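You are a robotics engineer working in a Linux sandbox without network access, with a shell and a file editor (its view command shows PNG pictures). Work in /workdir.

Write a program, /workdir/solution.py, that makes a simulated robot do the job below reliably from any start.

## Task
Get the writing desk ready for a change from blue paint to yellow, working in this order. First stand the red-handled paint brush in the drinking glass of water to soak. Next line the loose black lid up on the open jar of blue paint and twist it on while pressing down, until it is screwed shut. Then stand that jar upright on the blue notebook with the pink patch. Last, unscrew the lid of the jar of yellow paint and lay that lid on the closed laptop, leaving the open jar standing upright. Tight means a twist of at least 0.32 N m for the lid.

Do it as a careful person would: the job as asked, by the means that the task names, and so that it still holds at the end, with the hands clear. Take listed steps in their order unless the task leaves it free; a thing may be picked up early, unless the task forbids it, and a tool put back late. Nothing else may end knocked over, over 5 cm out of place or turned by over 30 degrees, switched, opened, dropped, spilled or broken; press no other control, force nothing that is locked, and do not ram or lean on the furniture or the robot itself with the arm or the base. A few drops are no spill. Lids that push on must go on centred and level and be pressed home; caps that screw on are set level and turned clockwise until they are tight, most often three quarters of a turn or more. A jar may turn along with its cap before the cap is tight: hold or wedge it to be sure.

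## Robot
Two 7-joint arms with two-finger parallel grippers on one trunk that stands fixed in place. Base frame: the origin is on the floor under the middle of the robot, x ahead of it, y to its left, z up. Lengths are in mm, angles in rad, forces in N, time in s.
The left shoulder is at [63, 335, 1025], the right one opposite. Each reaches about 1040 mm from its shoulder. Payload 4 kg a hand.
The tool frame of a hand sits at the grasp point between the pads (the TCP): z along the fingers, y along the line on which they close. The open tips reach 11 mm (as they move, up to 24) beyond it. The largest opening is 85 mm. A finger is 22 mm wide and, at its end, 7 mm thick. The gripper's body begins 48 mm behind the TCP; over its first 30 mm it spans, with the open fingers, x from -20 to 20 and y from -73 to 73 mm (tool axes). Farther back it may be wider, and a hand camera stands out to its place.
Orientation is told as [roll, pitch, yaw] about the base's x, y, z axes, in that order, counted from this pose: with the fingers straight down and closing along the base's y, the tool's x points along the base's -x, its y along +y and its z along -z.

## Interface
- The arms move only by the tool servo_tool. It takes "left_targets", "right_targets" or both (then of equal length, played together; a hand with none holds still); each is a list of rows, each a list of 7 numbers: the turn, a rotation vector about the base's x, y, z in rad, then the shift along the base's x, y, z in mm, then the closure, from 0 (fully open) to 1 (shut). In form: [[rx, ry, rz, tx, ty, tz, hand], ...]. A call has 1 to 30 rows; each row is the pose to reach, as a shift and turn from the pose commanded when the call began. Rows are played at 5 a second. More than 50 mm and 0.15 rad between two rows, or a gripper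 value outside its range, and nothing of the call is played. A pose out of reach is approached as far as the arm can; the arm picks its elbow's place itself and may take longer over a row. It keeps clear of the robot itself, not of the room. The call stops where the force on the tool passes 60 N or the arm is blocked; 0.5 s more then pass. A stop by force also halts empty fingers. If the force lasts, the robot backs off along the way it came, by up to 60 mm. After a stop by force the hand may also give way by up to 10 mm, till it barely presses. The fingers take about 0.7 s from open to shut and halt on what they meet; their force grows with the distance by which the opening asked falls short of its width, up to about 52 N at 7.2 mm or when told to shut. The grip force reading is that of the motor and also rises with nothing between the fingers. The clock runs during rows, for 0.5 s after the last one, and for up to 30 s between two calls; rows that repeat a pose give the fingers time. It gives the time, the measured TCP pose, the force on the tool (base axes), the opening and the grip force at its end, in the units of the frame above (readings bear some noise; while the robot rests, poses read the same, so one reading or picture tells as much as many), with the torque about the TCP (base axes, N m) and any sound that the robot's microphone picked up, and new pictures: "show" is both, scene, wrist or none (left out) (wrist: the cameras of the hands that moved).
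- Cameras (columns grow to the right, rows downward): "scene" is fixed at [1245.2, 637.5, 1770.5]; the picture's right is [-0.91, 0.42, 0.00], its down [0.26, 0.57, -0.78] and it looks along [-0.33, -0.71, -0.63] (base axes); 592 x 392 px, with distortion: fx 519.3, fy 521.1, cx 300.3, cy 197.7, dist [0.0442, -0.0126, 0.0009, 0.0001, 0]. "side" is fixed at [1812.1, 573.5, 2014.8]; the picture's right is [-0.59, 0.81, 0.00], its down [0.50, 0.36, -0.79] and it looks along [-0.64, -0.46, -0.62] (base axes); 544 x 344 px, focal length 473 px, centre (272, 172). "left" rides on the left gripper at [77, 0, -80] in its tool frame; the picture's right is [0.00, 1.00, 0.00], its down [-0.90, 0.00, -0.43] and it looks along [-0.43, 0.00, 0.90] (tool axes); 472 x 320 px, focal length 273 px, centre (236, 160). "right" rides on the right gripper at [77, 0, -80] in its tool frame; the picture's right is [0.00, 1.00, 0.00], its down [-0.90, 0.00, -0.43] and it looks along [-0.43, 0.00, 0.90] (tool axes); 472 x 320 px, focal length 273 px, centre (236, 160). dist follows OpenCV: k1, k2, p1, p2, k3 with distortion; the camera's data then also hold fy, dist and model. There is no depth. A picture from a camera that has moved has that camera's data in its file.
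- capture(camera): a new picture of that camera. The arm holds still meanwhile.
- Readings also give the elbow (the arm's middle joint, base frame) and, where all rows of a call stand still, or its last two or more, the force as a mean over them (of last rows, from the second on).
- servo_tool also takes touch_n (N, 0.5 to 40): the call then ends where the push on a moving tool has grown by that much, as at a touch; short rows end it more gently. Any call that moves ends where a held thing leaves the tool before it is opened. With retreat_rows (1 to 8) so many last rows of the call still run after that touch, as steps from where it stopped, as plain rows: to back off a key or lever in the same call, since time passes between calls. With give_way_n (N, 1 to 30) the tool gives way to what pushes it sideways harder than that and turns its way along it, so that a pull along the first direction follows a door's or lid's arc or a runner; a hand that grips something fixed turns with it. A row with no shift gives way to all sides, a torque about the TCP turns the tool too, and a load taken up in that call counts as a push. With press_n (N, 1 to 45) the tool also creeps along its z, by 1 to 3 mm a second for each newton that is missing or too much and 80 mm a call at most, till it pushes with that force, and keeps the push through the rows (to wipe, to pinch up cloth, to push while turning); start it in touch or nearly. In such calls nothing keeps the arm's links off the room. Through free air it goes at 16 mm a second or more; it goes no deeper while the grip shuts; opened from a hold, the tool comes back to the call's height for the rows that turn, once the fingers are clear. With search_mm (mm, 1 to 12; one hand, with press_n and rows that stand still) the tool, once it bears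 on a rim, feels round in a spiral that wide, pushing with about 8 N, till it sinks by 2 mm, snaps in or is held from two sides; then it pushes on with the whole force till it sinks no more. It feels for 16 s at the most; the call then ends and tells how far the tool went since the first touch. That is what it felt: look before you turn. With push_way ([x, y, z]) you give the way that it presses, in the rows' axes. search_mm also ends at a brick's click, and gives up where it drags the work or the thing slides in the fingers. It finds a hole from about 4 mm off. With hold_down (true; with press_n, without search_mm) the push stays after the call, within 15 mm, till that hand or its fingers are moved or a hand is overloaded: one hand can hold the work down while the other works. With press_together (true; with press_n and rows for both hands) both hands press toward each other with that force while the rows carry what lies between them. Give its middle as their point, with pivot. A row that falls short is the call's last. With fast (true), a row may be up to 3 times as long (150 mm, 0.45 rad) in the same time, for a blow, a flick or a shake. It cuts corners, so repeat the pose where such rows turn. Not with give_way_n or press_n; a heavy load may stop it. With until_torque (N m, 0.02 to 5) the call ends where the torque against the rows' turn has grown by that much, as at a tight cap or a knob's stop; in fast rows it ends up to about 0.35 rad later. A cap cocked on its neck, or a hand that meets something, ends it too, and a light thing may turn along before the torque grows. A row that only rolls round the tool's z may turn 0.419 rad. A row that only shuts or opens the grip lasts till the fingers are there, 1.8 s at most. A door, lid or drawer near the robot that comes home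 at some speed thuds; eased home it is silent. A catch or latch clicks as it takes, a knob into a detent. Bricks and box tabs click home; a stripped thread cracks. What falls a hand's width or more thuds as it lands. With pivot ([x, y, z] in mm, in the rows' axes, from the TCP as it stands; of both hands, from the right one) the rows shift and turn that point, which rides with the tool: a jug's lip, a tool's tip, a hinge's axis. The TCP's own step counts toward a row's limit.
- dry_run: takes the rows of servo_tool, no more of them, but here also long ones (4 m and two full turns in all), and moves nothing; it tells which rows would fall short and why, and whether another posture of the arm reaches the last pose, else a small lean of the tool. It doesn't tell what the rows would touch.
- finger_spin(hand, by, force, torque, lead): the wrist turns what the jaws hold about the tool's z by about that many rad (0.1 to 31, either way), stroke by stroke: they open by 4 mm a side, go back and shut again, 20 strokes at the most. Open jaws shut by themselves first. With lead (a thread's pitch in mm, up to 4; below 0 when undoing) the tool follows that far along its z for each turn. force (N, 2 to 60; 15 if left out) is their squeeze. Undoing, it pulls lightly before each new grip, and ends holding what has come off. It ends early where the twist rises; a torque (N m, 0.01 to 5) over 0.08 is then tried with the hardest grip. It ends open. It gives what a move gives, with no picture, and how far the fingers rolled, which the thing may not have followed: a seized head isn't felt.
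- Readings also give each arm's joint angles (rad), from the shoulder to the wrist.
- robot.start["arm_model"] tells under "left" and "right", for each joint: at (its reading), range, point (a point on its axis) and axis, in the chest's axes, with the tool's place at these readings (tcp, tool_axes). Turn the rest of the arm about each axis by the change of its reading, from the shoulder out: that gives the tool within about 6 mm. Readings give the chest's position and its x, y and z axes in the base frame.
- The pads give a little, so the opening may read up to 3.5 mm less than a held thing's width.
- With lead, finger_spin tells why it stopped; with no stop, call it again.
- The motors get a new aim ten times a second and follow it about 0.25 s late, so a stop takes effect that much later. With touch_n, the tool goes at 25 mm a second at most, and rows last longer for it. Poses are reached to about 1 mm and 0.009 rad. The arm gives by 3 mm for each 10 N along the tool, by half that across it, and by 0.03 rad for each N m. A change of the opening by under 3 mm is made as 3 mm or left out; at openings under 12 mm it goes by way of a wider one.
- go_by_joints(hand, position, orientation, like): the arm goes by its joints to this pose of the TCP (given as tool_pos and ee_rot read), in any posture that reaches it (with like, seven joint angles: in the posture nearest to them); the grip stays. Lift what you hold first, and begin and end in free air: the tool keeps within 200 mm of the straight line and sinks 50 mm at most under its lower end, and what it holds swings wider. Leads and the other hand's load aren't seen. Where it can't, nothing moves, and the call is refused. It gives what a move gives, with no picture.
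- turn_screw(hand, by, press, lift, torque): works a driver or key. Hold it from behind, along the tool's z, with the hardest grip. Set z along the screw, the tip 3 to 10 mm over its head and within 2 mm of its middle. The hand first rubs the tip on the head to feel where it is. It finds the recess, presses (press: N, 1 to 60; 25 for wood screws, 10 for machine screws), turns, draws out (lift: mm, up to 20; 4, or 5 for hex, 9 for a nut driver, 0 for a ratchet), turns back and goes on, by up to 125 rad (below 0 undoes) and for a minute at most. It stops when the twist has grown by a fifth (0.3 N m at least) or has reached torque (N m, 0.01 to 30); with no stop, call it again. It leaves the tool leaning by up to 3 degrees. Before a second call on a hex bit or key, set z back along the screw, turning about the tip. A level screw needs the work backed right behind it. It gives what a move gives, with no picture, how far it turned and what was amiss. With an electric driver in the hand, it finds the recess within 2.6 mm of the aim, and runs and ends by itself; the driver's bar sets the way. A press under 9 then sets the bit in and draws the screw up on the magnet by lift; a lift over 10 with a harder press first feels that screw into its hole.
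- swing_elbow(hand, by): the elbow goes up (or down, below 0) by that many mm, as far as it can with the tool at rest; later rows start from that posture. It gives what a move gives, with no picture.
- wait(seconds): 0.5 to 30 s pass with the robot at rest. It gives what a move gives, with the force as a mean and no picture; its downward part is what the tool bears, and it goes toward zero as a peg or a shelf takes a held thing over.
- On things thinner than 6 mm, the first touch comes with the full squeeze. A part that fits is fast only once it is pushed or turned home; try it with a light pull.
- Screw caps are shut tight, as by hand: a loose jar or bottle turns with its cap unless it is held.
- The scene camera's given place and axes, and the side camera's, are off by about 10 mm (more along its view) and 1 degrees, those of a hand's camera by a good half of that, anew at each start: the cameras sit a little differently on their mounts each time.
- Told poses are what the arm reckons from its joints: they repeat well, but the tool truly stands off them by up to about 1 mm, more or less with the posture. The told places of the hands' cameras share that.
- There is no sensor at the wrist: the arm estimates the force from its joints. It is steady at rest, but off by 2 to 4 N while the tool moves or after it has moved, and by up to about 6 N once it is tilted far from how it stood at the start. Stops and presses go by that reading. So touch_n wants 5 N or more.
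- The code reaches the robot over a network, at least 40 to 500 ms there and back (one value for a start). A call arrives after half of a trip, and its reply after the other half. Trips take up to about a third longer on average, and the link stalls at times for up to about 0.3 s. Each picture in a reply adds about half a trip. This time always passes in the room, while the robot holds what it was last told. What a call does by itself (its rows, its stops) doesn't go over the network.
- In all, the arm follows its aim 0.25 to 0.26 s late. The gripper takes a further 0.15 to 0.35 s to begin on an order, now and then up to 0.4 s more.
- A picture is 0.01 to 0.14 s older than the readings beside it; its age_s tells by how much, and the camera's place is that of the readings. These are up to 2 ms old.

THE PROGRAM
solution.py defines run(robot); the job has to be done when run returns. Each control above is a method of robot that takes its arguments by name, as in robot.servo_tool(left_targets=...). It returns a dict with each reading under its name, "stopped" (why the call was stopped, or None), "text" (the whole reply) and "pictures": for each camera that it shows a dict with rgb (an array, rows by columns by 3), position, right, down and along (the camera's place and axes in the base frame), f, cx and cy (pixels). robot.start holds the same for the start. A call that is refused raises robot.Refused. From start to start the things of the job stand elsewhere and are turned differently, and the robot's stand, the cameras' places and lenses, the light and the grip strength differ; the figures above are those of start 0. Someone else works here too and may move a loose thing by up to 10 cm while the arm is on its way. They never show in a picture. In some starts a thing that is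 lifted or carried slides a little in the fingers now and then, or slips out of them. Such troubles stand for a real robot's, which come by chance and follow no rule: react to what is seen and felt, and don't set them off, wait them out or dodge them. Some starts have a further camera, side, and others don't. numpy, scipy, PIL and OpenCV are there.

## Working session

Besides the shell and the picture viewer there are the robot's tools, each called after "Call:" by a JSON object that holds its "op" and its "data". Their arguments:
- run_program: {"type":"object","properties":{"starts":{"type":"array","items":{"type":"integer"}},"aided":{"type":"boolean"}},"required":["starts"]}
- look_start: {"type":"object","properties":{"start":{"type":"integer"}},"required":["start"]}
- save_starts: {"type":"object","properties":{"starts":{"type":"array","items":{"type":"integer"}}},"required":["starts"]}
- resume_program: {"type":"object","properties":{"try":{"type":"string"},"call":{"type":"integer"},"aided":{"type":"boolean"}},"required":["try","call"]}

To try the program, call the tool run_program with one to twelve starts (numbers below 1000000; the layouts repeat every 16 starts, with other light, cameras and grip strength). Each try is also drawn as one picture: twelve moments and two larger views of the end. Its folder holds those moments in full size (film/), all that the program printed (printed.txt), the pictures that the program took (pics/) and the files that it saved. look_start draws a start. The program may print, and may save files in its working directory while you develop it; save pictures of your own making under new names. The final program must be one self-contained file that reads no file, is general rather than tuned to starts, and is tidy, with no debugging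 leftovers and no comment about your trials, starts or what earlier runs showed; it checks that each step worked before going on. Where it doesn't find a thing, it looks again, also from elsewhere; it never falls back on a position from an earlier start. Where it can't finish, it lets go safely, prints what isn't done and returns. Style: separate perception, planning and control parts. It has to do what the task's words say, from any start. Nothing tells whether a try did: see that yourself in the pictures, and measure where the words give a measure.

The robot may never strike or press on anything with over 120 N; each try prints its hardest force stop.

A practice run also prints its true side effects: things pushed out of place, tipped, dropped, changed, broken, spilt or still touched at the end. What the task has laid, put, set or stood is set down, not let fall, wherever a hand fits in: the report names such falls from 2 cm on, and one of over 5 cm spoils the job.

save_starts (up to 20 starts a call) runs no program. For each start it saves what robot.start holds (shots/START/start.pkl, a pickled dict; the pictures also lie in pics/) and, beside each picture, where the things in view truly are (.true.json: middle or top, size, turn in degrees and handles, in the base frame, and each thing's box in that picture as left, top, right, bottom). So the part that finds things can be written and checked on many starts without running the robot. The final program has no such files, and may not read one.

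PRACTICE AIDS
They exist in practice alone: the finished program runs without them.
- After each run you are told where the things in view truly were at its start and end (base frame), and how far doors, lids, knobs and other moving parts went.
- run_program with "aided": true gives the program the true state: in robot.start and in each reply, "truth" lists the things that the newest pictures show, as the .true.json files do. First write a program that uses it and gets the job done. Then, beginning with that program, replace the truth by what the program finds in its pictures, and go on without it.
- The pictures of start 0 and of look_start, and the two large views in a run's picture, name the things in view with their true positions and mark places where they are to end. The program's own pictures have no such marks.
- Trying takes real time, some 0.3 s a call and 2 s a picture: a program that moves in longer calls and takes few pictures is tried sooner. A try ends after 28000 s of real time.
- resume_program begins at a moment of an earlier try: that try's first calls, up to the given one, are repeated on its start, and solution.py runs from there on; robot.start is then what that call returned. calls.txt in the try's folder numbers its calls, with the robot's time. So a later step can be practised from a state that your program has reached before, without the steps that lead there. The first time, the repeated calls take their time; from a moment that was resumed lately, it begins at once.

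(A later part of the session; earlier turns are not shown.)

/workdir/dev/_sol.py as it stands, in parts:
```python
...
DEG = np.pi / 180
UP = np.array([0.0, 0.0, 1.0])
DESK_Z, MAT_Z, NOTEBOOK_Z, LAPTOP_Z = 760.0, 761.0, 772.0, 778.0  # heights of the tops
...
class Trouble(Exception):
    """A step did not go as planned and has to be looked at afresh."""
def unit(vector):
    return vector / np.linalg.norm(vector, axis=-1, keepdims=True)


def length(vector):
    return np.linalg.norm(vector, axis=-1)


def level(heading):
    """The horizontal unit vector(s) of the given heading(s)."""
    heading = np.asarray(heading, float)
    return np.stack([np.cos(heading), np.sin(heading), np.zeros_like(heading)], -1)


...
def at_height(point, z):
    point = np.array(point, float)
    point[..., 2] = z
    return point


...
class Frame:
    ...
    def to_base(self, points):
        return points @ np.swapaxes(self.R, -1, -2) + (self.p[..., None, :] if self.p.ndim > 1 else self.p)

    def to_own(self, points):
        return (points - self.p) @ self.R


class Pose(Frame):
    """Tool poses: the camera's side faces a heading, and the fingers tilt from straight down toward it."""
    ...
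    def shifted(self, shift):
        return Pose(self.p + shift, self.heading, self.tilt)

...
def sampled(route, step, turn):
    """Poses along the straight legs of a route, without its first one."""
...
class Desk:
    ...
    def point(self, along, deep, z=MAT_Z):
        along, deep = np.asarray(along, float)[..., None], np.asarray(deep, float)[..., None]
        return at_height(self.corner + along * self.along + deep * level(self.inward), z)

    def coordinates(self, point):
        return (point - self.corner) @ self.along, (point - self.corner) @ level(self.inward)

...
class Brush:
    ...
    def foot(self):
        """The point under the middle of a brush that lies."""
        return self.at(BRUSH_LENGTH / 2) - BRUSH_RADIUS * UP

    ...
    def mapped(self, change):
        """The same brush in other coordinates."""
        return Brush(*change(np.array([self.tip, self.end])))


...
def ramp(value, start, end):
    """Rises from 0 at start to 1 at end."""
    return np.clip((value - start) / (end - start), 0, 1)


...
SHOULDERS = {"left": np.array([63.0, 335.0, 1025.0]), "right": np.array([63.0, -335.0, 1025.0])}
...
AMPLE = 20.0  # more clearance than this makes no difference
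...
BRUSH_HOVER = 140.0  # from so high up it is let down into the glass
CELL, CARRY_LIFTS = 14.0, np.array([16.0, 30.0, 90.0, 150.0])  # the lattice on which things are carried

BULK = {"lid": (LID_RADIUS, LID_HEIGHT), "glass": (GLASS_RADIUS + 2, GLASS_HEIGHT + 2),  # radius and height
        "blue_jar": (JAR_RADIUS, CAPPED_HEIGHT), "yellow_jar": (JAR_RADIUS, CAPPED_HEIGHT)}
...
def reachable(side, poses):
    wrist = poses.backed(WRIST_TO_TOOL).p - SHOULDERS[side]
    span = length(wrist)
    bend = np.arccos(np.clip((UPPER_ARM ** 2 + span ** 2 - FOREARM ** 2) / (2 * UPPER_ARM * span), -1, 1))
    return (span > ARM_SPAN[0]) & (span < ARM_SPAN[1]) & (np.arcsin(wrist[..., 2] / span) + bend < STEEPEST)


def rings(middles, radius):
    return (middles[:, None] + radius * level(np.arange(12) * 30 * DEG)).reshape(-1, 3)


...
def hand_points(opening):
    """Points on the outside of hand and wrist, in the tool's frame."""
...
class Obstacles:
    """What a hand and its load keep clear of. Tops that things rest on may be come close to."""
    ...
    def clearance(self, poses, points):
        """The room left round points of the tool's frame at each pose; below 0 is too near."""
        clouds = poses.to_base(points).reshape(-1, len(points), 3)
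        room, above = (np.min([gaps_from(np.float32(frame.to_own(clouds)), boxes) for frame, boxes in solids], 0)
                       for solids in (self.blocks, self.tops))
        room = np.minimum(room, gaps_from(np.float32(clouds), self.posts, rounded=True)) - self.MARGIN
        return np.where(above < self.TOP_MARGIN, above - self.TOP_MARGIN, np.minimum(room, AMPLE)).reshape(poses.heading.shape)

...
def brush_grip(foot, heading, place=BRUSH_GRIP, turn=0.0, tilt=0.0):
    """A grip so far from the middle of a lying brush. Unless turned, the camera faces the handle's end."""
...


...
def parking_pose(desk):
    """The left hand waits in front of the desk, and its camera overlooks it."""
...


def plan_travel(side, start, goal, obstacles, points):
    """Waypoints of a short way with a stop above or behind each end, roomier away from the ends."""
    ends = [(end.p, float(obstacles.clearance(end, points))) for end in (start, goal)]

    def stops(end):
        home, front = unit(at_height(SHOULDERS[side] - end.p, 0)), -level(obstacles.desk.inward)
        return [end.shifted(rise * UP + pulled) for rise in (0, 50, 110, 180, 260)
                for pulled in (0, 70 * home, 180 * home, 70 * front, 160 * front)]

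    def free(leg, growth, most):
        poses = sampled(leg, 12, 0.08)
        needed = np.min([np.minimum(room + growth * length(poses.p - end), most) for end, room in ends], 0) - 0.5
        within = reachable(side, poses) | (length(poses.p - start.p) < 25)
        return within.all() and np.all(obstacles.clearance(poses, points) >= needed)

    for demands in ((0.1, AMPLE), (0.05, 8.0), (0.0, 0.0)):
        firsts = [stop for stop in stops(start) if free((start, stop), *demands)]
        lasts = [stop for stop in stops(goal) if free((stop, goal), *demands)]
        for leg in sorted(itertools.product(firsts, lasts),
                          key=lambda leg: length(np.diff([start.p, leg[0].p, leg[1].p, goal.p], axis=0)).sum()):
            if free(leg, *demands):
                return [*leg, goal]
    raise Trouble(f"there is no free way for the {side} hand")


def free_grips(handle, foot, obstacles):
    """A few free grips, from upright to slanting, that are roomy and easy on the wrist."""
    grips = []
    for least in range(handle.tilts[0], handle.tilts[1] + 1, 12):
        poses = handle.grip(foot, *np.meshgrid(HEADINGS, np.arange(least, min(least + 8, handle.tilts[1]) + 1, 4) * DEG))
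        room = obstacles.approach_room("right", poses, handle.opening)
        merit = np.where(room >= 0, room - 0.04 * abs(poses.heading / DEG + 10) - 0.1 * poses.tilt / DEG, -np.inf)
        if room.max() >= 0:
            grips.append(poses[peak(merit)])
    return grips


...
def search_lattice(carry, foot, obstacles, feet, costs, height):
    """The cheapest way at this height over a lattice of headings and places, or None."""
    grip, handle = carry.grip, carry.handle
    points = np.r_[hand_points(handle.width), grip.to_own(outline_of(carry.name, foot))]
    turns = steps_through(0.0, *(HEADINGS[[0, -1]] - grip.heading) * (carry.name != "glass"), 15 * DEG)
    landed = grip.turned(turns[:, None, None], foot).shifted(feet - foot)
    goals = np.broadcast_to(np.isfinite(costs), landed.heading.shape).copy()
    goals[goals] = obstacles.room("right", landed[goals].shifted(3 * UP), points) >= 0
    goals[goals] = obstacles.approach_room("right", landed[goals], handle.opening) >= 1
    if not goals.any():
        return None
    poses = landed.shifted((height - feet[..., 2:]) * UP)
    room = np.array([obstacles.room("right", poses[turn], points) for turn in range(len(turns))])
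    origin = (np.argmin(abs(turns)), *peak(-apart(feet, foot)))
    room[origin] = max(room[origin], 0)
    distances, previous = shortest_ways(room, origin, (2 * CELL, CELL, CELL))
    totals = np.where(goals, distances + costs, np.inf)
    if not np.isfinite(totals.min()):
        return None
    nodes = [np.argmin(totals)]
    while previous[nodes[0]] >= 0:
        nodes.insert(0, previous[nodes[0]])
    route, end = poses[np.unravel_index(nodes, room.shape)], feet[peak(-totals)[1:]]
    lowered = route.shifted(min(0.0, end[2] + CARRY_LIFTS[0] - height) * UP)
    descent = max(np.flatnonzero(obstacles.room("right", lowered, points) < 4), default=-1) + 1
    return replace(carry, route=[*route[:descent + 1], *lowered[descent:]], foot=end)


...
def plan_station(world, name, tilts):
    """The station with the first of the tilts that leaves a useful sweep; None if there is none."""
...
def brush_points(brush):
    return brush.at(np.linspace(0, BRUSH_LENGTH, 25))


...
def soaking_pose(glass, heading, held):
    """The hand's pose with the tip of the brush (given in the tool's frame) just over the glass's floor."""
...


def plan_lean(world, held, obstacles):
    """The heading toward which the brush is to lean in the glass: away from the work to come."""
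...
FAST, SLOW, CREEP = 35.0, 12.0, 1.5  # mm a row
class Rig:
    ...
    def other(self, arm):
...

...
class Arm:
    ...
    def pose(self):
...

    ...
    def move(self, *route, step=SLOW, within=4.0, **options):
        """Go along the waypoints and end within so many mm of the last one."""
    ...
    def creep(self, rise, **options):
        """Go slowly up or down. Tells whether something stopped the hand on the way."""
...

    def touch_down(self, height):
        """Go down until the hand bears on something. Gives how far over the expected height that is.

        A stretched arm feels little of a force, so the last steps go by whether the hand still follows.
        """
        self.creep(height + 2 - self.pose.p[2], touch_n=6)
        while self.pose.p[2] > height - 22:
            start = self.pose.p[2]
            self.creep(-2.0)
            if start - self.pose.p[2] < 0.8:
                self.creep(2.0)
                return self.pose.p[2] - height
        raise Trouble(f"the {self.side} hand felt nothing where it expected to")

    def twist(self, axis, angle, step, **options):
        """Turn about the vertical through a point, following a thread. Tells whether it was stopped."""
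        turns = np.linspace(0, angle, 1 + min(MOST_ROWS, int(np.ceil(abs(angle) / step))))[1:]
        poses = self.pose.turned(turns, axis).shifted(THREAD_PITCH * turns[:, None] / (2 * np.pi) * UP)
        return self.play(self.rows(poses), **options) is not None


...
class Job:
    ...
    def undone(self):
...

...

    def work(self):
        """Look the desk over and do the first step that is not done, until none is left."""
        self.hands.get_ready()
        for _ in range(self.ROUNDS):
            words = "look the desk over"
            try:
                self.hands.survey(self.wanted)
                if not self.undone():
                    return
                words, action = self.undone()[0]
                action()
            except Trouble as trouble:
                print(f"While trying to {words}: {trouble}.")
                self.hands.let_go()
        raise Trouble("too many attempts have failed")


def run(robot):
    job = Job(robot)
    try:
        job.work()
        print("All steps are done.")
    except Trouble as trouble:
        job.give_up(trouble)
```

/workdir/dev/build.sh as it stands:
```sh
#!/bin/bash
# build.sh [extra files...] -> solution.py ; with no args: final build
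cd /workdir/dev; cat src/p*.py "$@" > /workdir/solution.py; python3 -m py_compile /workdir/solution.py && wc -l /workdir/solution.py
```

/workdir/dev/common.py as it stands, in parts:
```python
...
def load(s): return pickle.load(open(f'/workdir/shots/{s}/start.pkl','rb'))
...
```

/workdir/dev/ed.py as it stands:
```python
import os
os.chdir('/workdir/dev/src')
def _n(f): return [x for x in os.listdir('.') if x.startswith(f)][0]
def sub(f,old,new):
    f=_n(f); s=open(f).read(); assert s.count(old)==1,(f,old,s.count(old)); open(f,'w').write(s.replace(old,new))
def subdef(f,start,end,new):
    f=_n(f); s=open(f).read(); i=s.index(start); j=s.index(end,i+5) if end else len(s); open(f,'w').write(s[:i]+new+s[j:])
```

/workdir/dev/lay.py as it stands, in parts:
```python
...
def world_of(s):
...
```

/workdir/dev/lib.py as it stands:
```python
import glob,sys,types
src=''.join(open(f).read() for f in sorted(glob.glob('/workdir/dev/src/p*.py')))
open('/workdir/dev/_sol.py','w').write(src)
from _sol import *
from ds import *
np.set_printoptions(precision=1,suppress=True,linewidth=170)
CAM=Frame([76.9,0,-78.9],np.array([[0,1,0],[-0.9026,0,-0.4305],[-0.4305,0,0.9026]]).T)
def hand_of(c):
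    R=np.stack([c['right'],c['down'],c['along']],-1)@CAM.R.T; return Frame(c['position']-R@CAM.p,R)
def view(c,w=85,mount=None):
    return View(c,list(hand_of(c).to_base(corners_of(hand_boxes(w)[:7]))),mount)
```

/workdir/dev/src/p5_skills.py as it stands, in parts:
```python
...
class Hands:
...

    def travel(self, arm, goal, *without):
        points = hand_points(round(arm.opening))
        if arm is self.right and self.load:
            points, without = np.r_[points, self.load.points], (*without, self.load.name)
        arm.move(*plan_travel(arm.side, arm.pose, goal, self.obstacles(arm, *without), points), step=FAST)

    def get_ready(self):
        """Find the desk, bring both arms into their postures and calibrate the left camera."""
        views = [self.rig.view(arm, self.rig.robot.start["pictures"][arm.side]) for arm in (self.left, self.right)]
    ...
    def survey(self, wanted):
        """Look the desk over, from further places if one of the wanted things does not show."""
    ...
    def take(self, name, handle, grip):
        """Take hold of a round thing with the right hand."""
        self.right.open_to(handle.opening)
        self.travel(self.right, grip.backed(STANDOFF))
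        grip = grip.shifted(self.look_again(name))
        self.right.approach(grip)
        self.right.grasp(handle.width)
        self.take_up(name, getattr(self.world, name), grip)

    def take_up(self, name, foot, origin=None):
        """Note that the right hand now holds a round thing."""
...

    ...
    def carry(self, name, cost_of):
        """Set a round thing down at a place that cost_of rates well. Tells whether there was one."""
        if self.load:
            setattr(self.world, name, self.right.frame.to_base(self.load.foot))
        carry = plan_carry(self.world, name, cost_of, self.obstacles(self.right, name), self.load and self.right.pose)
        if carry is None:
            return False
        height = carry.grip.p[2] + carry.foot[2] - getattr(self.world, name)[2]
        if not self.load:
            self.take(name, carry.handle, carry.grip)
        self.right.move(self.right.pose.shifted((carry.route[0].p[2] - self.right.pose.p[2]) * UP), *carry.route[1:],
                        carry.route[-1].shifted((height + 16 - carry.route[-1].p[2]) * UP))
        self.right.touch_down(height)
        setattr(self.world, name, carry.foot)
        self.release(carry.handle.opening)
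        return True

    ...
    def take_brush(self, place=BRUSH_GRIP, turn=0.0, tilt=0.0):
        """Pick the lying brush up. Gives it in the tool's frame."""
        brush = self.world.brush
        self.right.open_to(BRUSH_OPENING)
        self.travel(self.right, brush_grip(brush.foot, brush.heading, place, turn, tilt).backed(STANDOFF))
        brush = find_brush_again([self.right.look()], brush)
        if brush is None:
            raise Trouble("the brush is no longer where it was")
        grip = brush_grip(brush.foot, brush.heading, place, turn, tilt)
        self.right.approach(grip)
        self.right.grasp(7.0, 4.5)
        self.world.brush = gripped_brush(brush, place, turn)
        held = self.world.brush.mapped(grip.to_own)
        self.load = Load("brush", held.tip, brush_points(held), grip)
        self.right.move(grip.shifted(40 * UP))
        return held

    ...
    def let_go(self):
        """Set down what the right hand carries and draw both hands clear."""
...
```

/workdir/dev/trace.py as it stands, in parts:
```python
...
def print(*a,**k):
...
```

```bash
cd /workdir/dev; python3 - <<'E'
from ed import *
sub('p3','''CELL, CARRY_LIFTS = 14.0, np.array([16.0, 30.0, 90.0, 150.0])  # the lattice on which things are carried
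''','''SAG = 15.0  # a load may slide so far down in the fingers
CELL, CARRY_LIFTS = 14.0, np.array([18.0, 29.0, 35.0, 95.0, 150.0])  # the lattice on which things are carried
''')
subdef('p3','def plan_travel(','def free_grips(','''def fall_risk(desk, clouds):
    """Rates a load's way by its height, the more so where it would fall near the desk's edge."""
    inside = np.minimum(*desk.coordinates(clouds)).min(-1)
    return np.sum((clouds[..., 2].mean(-1) - MAT_Z) * (0.1 + 4 * ramp(inside, 90, -40)))


def plan_travel(side, start, goal, obstacles, points, load=None):
    """Waypoints of a short way with a stop near each end, roomier away from the ends.

    A load (points in the tool's frame) is kept low and well over the desk.
    """
    desk = obstacles.desk

    def room_at(poses):
        parts = [(poses, points)] if load is None else [(poses, np.r_[points, load]), (poses.shifted(-SAG * UP), load)]
        return np.stack([obstacles.clearance(*part) for part in parts], -1)

    def stops(end, other):
        home, inward = unit(at_height(SHOULDERS[side] - end.p, 0)), level(desk.inward)
        if load is None:
            return [end.shifted(rise * UP + pull) for rise in (0, 50, 110, 180, 260)
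                    for pull in (0, 70 * home, 180 * home, -70 * inward, -160 * inward)]
        toward = np.sign((other.p - end.p) @ desk.along) * desk.along
        return [Pose(end.p + rise * UP + along * toward + deep * inward, heading, end.tilt) for rise in (0, 45, 110)
                for along in (0, 60, 120) for deep in (-40, 0, 30) for heading in {float(end.heading), float(goal.heading)}]

    def free(leg, growth, most):
        poses = sampled(leg, 12, 0.08)
        needed = np.min([np.minimum(room + growth * length(poses.p - end)[:, None], most) for end, room in ends], 0)
        within = reachable(side, poses) | (length(poses.p - start.p) < 25)
        return within.all() and np.all(room_at(poses) >= needed - 0.5)

    def cost(leg):
        route = [start, *leg, goal]
        way = length(np.diff([pose.p for pose in route], axis=0)).sum()
        return way if load is None else way + fall_risk(desk, sampled(route, 25, 0.2).to_base(load[::6]))

    ends = [(end.p, room_at(end)) for end in (start, goal)]
    for demands in ((0.1, AMPLE), (0.05, 8.0), (0.0, 0.0))[load is not None:]:
        firsts = [stop for stop in stops(start, goal) if free((start, stop), *demands)]
        lasts = [stop for stop in stops(goal, start) if free((stop, goal), *demands)]
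        for leg in sorted(itertools.product(firsts, lasts), key=cost):
            if free(leg, *demands):
                return [*leg, goal]
    raise Trouble(f"there is no free way for the {side} hand")


''')
sub('p3','''    poses = landed.shifted((height - feet[..., 2:]) * UP)
''','''    poses = landed.shifted((height - feet[..., 2:]) * UP)
    points = np.r_[points, grip.to_own(rings(foot[None] - SAG * UP, BULK[carry.name][0]))]
''')
sub('p5','''        points = hand_points(round(arm.opening))
        if arm is self.right and self.load:
            points, without = np.r_[points, self.load.points], (*without, self.load.name)
        arm.move(*plan_travel(arm.side, arm.pose, goal, self.obstacles(arm, *without), points), step=FAST)
''','''        points = hand_points(round(arm.opening))
        if arm is self.right and self.load:
            obstacles = self.obstacles(arm, self.load.name)
            arm.move(*plan_travel(arm.side, arm.pose, goal, obstacles, points, self.load.points), step=SLOW, turn=0.07)
        else:
            arm.move(*plan_travel(arm.side, arm.pose, goal, self.obstacles(arm), points), step=FAST)
''')
sub('p5','def travel(self, arm, goal, *without):','def travel(self, arm, goal):')
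sub('p5','''        self.take_up(name, getattr(self.world, name), grip)
''','''        self.take_up(name, getattr(self.world, name), grip)
        self.right.move(grip.shifted(CARRY_LIFTS[0] * UP))
''')
sub('p5','(height + 16 - carry.route[-1].p[2])','(height + CARRY_LIFTS[0] - carry.route[-1].p[2])')
sub('p5','self.right.move(grip.shifted(40 * UP))','self.right.move(grip.shifted(25 * UP))')
subdef('p4','        self.creep(height + 2 - self.pose.p[2], touch_n=6)','    def twist(','''        self.creep(height + 3 - self.pose.p[2], touch_n=6)
        aim = self.pose.p[2]
        while self.pose.p[2] - aim < 1.3:
            if aim < height - 22:
                raise Trouble(f"the {self.side} hand felt nothing where it expected to")
            aim = min(aim, self.pose.p[2]) - 1
            self.creep(-1.0)
        self.creep(1.5)
        return self.pose.p[2] - height

''')
E
grep -n "travel(" src/p5_skills.py src/p6_job.py
cat > t21.py <<'E'
from lay import *
import time
for s in map(int,sys.argv[1:]):
    W=world_of(s); park=(parking_pose(W.desk),85); D=W.desk
    if not plan_station(W,'blue_jar',[0.]): W.blue_jar=D.point(360,73)
    g=brush_grip(W.brush.foot,W.brush.heading); held=W.brush.mapped(g.to_own)
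    h=plan_lean(W,held,Obstacles(W,('brush','glass'),park))
    goal=soaking_pose(W.glass,max(h,-15*DEG),held).shifted(BRUSH_HOVER*UP); st=g.shifted(25*UP); t=time.time()
    try: r=plan_travel('right',st,goal,Obstacles(W,('brush',),park),hand_points(8),brush_points(held))
    except Trouble as e: print(s,e); continue
    f=lambda p:'(%d,%d,%d)'%(*D.coordinates(p),p[2])
    P=sampled([st,*r],12,.07); tips=P.to_base(held.tip[None])[:,0]
    print(s,'%.1fs'%(time.time()-t),' '.join(f(p.p)+'h%d'%(p.heading/DEG) for p in r),'tips',' '.join(f(p) for p in tips[::7]))
E
python3 t21.py 0 1 2 3 4 5 6 7 8 9 10 11 12 13 14 15
```

```text
src/p5_skills.py:36:    def travel(self, arm, goal):
src/p5_skills.py:40:            arm.move(*plan_travel(arm.side, arm.pose, goal, obstacles, points, self.load.points), step=SLOW, turn=0.07)
src/p5_skills.py:42:            arm.move(*plan_travel(arm.side, arm.pose, goal, self.obstacles(arm), points), step=FAST)
src/p5_skills.py:64:        self.travel(self.right, HUB)
src/p5_skills.py:70:            self.travel(self.left, park)
src/p5_skills.py:82:                    self.travel(self.right, vantage)
src/p5_skills.py:109:        self.travel(self.right, grip.backed(STANDOFF))
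src/p5_skills.py:147:        self.travel(self.left, station.hold.backed(STANDOFF))
src/p5_skills.py:149:        self.travel(self.right, neck_grip(getattr(self.world, name), np.mean(station.sweep), station.tilt).backed(STANDOFF))
src/p5_skills.py:202:        self.travel(self.right, grip.backed(STANDOFF))
src/p5_skills.py:218:        self.travel(self.right, brush_grip(brush.foot, brush.heading, place, turn, tilt).backed(STANDOFF))
src/p5_skills.py:235:        self.travel(self.right, landing.shifted(25 * UP))
src/p5_skills.py:249:        self.travel(self.right, soaking_pose(glass, max(lean, -15 * DEG), held).shifted(BRUSH_HOVER * UP))
src/p5_skills.py:273:                self.travel(self.right, origin.shifted(30 * UP))
src/p6_job.py:80:        hands.travel(hands.right, neck_grip(jar, station.sweep[1], 0.0).shifted(30 * UP))
0 0.5s (194,132,822)h-14 (335,200,1132)h-14 (395,170,1087)h-14 tips (77,-41,801) (97,-29,801) (130,-3,812) (176,34,837) (229,84,873) (288,142,922) (349,166,938)
1 1.1s (134,132,822)h-14 (339,179,1132)h-14 (459,219,1087)h-14 tips (71,-41,801) (47,-18,801) (98,2,820) (156,35,845) (220,78,879) (288,127,925) (357,167,946) (427,191,920)
2 0.7s (194,132,822)h-14 (329,234,1132)h-14 (329,274,1087)h-14 tips (77,-41,801) (97,-29,801) (128,0,812) (171,44,836) (221,99,869) (276,163,915) (317,226,943)
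3 1.9s (134,92,822)h-10 (452,281,1132)h-10 (452,281,1087)h-10 tips (69,-46,801) (37,-52,801) (85,-16,813) (148,28,830) (216,80,852) (287,136,879) (362,197,914) (438,261,958)
4 0.7s (134,132,822)h-14 (340,184,1132)h-14 (340,224,1087)h-14 tips (71,-41,801) (47,-18,801) (99,4,820) (157,38,845) (220,81,879) (288,132,925) (328,182,935)
5 1.4s (134,132,822)h-14 (340,246,1087)h-14 (340,286,1087)h-14 tips (71,-41,801) (47,-18,801) (102,20,811) (165,72,828) (234,134,856) (306,204,898)
6 0.7s (194,132,822)h-14 (325,244,1132)h-14 (325,284,1087)h-14 tips (77,-41,801) (97,-29,801) (128,1,812) (170,47,836) (219,105,869) (272,172,915) (313,236,943)
7 0.7s (194,132,822)h-14 (329,161,1132)h-14 (329,201,1087)h-14 tips (77,-41,801) (97,-29,801) (129,-8,812) (174,19,837) (225,59,873) (282,109,922) (316,160,935)
8 0.9s (134,132,822)h-14 (347,178,1132)h-14 (347,218,1087)h-14 tips (71,-41,801) (47,-18,801) (100,2,820) (160,35,845) (225,77,879) (294,127,925) (335,177,935)
9 0.5s (134,132,822)h-14 (276,168,1132)h-14 (396,138,1087)h-14 tips (71,-41,801) (47,-18,801) (89,3,822) (138,38,851) (195,85,892) (255,139,948) (329,130,933)
10 1.9s (194,92,822)h-5 (453,296,1132)h-5 (513,296,1087)h-5 tips (74,-45,801) (77,-49,801) (112,-16,809) (170,33,827) (234,89,850) (302,151,879) (374,218,917) (446,277,951)
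11 0.4s (134,132,822)h-14 (334,188,1132)h-14 (394,158,1087)h-14 tips (71,-41,801) (47,-18,801) (97,4,820) (154,39,845) (217,84,879) (283,135,925) (348,154,938)
12 1.8s (194,132,822)h-45 (346,254,1087)h-14 (346,294,1087)h-14 tips (85,-42,801) (162,-41,801) (204,-17,806) (225,42,821) (258,116,848) (308,198,889) (333,273,913)
13 1.6s (194,132,822)h-45 (345,258,1087)h-14 (345,298,1087)h-14 tips (85,-42,801) (162,-41,801) (203,-16,806) (225,43,821) (258,118,848) (307,201,889) (333,277,913)
14 1.2s (194,132,822)h-45 (370,227,1132)h-14 (370,267,1087)h-14 tips (85,-42,801) (162,-41,801) (206,-23,812) (230,22,835) (263,80,866) (309,147,909) (358,212,950)
15 1.6s (194,132,822)h-14 (352,248,1087)h-14 (352,288,1087)h-14 tips (77,-41,801) (97,-29,801) (133,4,806) (185,55,821) (245,120,848) (311,193,889) (340,267,913)
```

```bash
cd /workdir/dev; python3 - <<'E'
from ed import *
subdef('p6','    def work(self):','def run(robot):','''    def look_round(self):
        """Survey the desk; once more if something is missing, since it may have been on the move."""
        try:
            self.hands.survey(self.wanted)
        except Trouble as trouble:
            print(f"While looking the desk over: {trouble}.")
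            self.hands.let_go()
            self.hands.survey(self.wanted)

    def work(self):
        """Look the desk over and do the first step that is not done, until none is left."""
        self.hands.get_ready()
        for _ in range(self.ROUNDS):
            self.look_round()
            if not self.undone():
                return
            words, action = self.undone()[0]
            try:
                action()
            except Trouble as trouble:
                print(f"While trying to {words}: {trouble}.")
                self.hands.let_go()
        raise Trouble("too many attempts have failed")


''')
E
python3 -c "import lib"; (python3 lay.py 0 1 2 3 4 5 6 7 > /tmp/l1.txt 2>&1 &) ; python3 lay.py 8 9 10 11 12 13 14 15 > /tmp/l2.txt 2>&1; sleep 45; cat /tmp/l1.txt /tmp/l2.txt
```

```text
Still running in the background as job /tmp/bash_jobs.1000/06af3e5faa4a (pid 6866).
```

```bash
cat /tmp/l1.txt /tmp/l2.txt; ps aux | grep lay.py | head; cat /tmp/bash_jobs.1000/06af3e5faa4a/rc
```

```text
0 g(386,153) b(346,297)[fetch jar h-50 t12 z35>(346,73)](H-24 t0 -60..20) lean-45(H-24 t0 -60..20)[shelve jar h-65 t8 z29>(122,115)] need42(H0 t6 -20..35)[regrip lid h35 t6 z17>(286,76)][lay lid h-20 t48 z95>(608,314)] in78 192
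1 g(450,202) b(424,299)[fetch neck h-30 t20 z18>(368,75)](H-24 t0 -70..50) lean-30(H-24 t0 -70..50)[shelve jar h-45 t0 z29>(116,117)] need36(H0 t36 -65..5)[lay lid h5 t36 z17>(720,76)] in58 67
2 g(320,257) b(424,112)[fetch jar h25 t0 z18>(424,84)](H12 t0 -70..50) lean-70(H12 t0 -70..50)[shelve jar h10 t0 z29>(116,112)] need36(H0 t36 -65..5)[lay lid h5 t36 z17>(692,132)] in66 64
3 g(441,265) b(421,73)(H24 t0 -70..50) lean-10(H24 t0 -70..50)[shelve jar h0 t0 z29>(127,115)] need42(H0 t6 -65..55)[regrip lid h55 t6 z17>(440,76)][lay lid h20 t36 z35>(720,146)] in46 98
4 g(331,207) b(405,304)[clear lid h20 t0 z29>(126,137)][GLASS glass h-20 t72 z18>(303,179)][fetch jar h-40 t28 z18>(377,80)](H0 t0 -130..-10) lean-45(H0 t0 -130..-10)[shelve jar h-35 t0 z29>(125,108)] need42(H0 t12 -15..35)[regrip lid h35 t12 z17>(440,76)][lay lid h15 t48 z35>(692,160)] in74 133
5 g(331,269) b(334,160)[fetch jar h0 t8 z18>(362,76)](H-12 t0 -70..50) lean-45(H-12 t0 -70..50)[shelve jar h-10 t0 z29>(124,118)] need6(H0 t6 -70..50)[lay lid h50 t6 z17>(496,216)] in42 89
6 g(316,267) b(387,134)[fetch jar h-5 t0 z18>(387,78)](H-12 t0 -70..50) lean-70(H-12 t0 -70..50)[shelve jar h-10 t0 z29>(121,120)] need30(H0 t30 -65..5)[lay lid h5 t30 z17>(650,132)] in59 71
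7 g(319,184) b(362,52)(H12 t0 -70..50) lean-45(H12 t0 -70..50)[shelve jar h-10 t0 z29>(124,122)] need24(H0 t24 -65..10)[lay lid h10 t24 z17>(510,258)] in58 64
8 g(338,201) b(430,150)[fetch jar h-60 t8 z18>(388,80)](H0 t0 -70..50) lean-15(H0 t0 -70..50)[shelve jar h-15 t0 z29>(122,122)] need24(H0 t24 -65..10)[lay lid h10 t24 z17>(608,146)] in46 74
9 g(387,122) b(393,285)[clear lid h-25 t8 z29>(126,137)][fetch jar h-10 t24 z18>(267,75)](H-12 t0 -70..50) lean-40(H-12 t0 -70..50)[shelve jar h-20 t0 z29>(113,117)] need42(H0 t12 -15..35)[regrip lid h35 t12 z17>(286,76)][lay lid h-10 t48 z95>(720,104)] in74 139
10 g(501,281) b(384,153)[fetch jar h-10 t0 z18>(384,83)](H0 t0 -70..50) lean-5(H0 t0 -70..50)[shelve jar h-10 t0 z29>(118,125)] need54(H0 t6 -20..35)[regrip lid h35 t6 z17>(440,90)][lay lid h20 t60 z95>(762,202)] in66 83
11 g(385,141) b(357,277)[fetch jar h-20 t12 z35>(343,67)](H-24 t0 -50..20) lean-55(H-24 t0 -50..20)[shelve jar h-10 t20 z29>(119,123)] need30(H0 t30 -65..0)[lay lid h0 t30 z17>(664,104)] in51 133
12 g(336,278) b(411,86)(H0 t0 -70..50) lean-70(H0 t0 -70..50)[shelve jar h0 t0 z29>(117,114)] need42(H0 t6 -20..35)[regrip lid h35 t6 z17>(440,76)][lay lid h15 t48 z35>(706,216)] in80 85
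13 g(336,281) b(503,165)[fetch jar h-35 t24 z18>(377,81)](H0 t0 -70..50) lean-70(H0 t0 -70..50)[shelve jar h-10 t0 z29>(125,109)] need36(H0 t36 -55..5)[lay lid h5 t36 z17>(650,118)] in55 61
14 g(361,250) b(504,255)[fetch jar h5 t16 z18>(378,87)](H0 t0 -70..50) lean-20(H0 t0 -70..50)[shelve jar h-10 t0 z29>(126,115)] need36(H0 t36 -70..5)[lay lid h5 t36 z17>(692,174)] in54 81
15 g(343,271) b(378,126)[fetch jar h-10 t0 z18>(378,84)](H0 t0 -70..50) lean-35(H0 t0 -70..50)[shelve jar h-10 t0 z29>(126,112)] need36(H0 t36 -55..5)[lay lid h5 t36 z17>(524,272)] in55 60
agent     7007  0.0  0.0   4320  2672 ?        S    19:13   0:00 grep lay.py
0
```

```bash
cd /workdir/dev; ./build.sh trace.py; python3 -c "print([s%16 for s in (2002,2021,2036,2057,2065,2092,2110,2127)])"
```

```text
1768 /workdir/solution.py
[2, 5, 4, 9, 1, 12, 14, 15]
```

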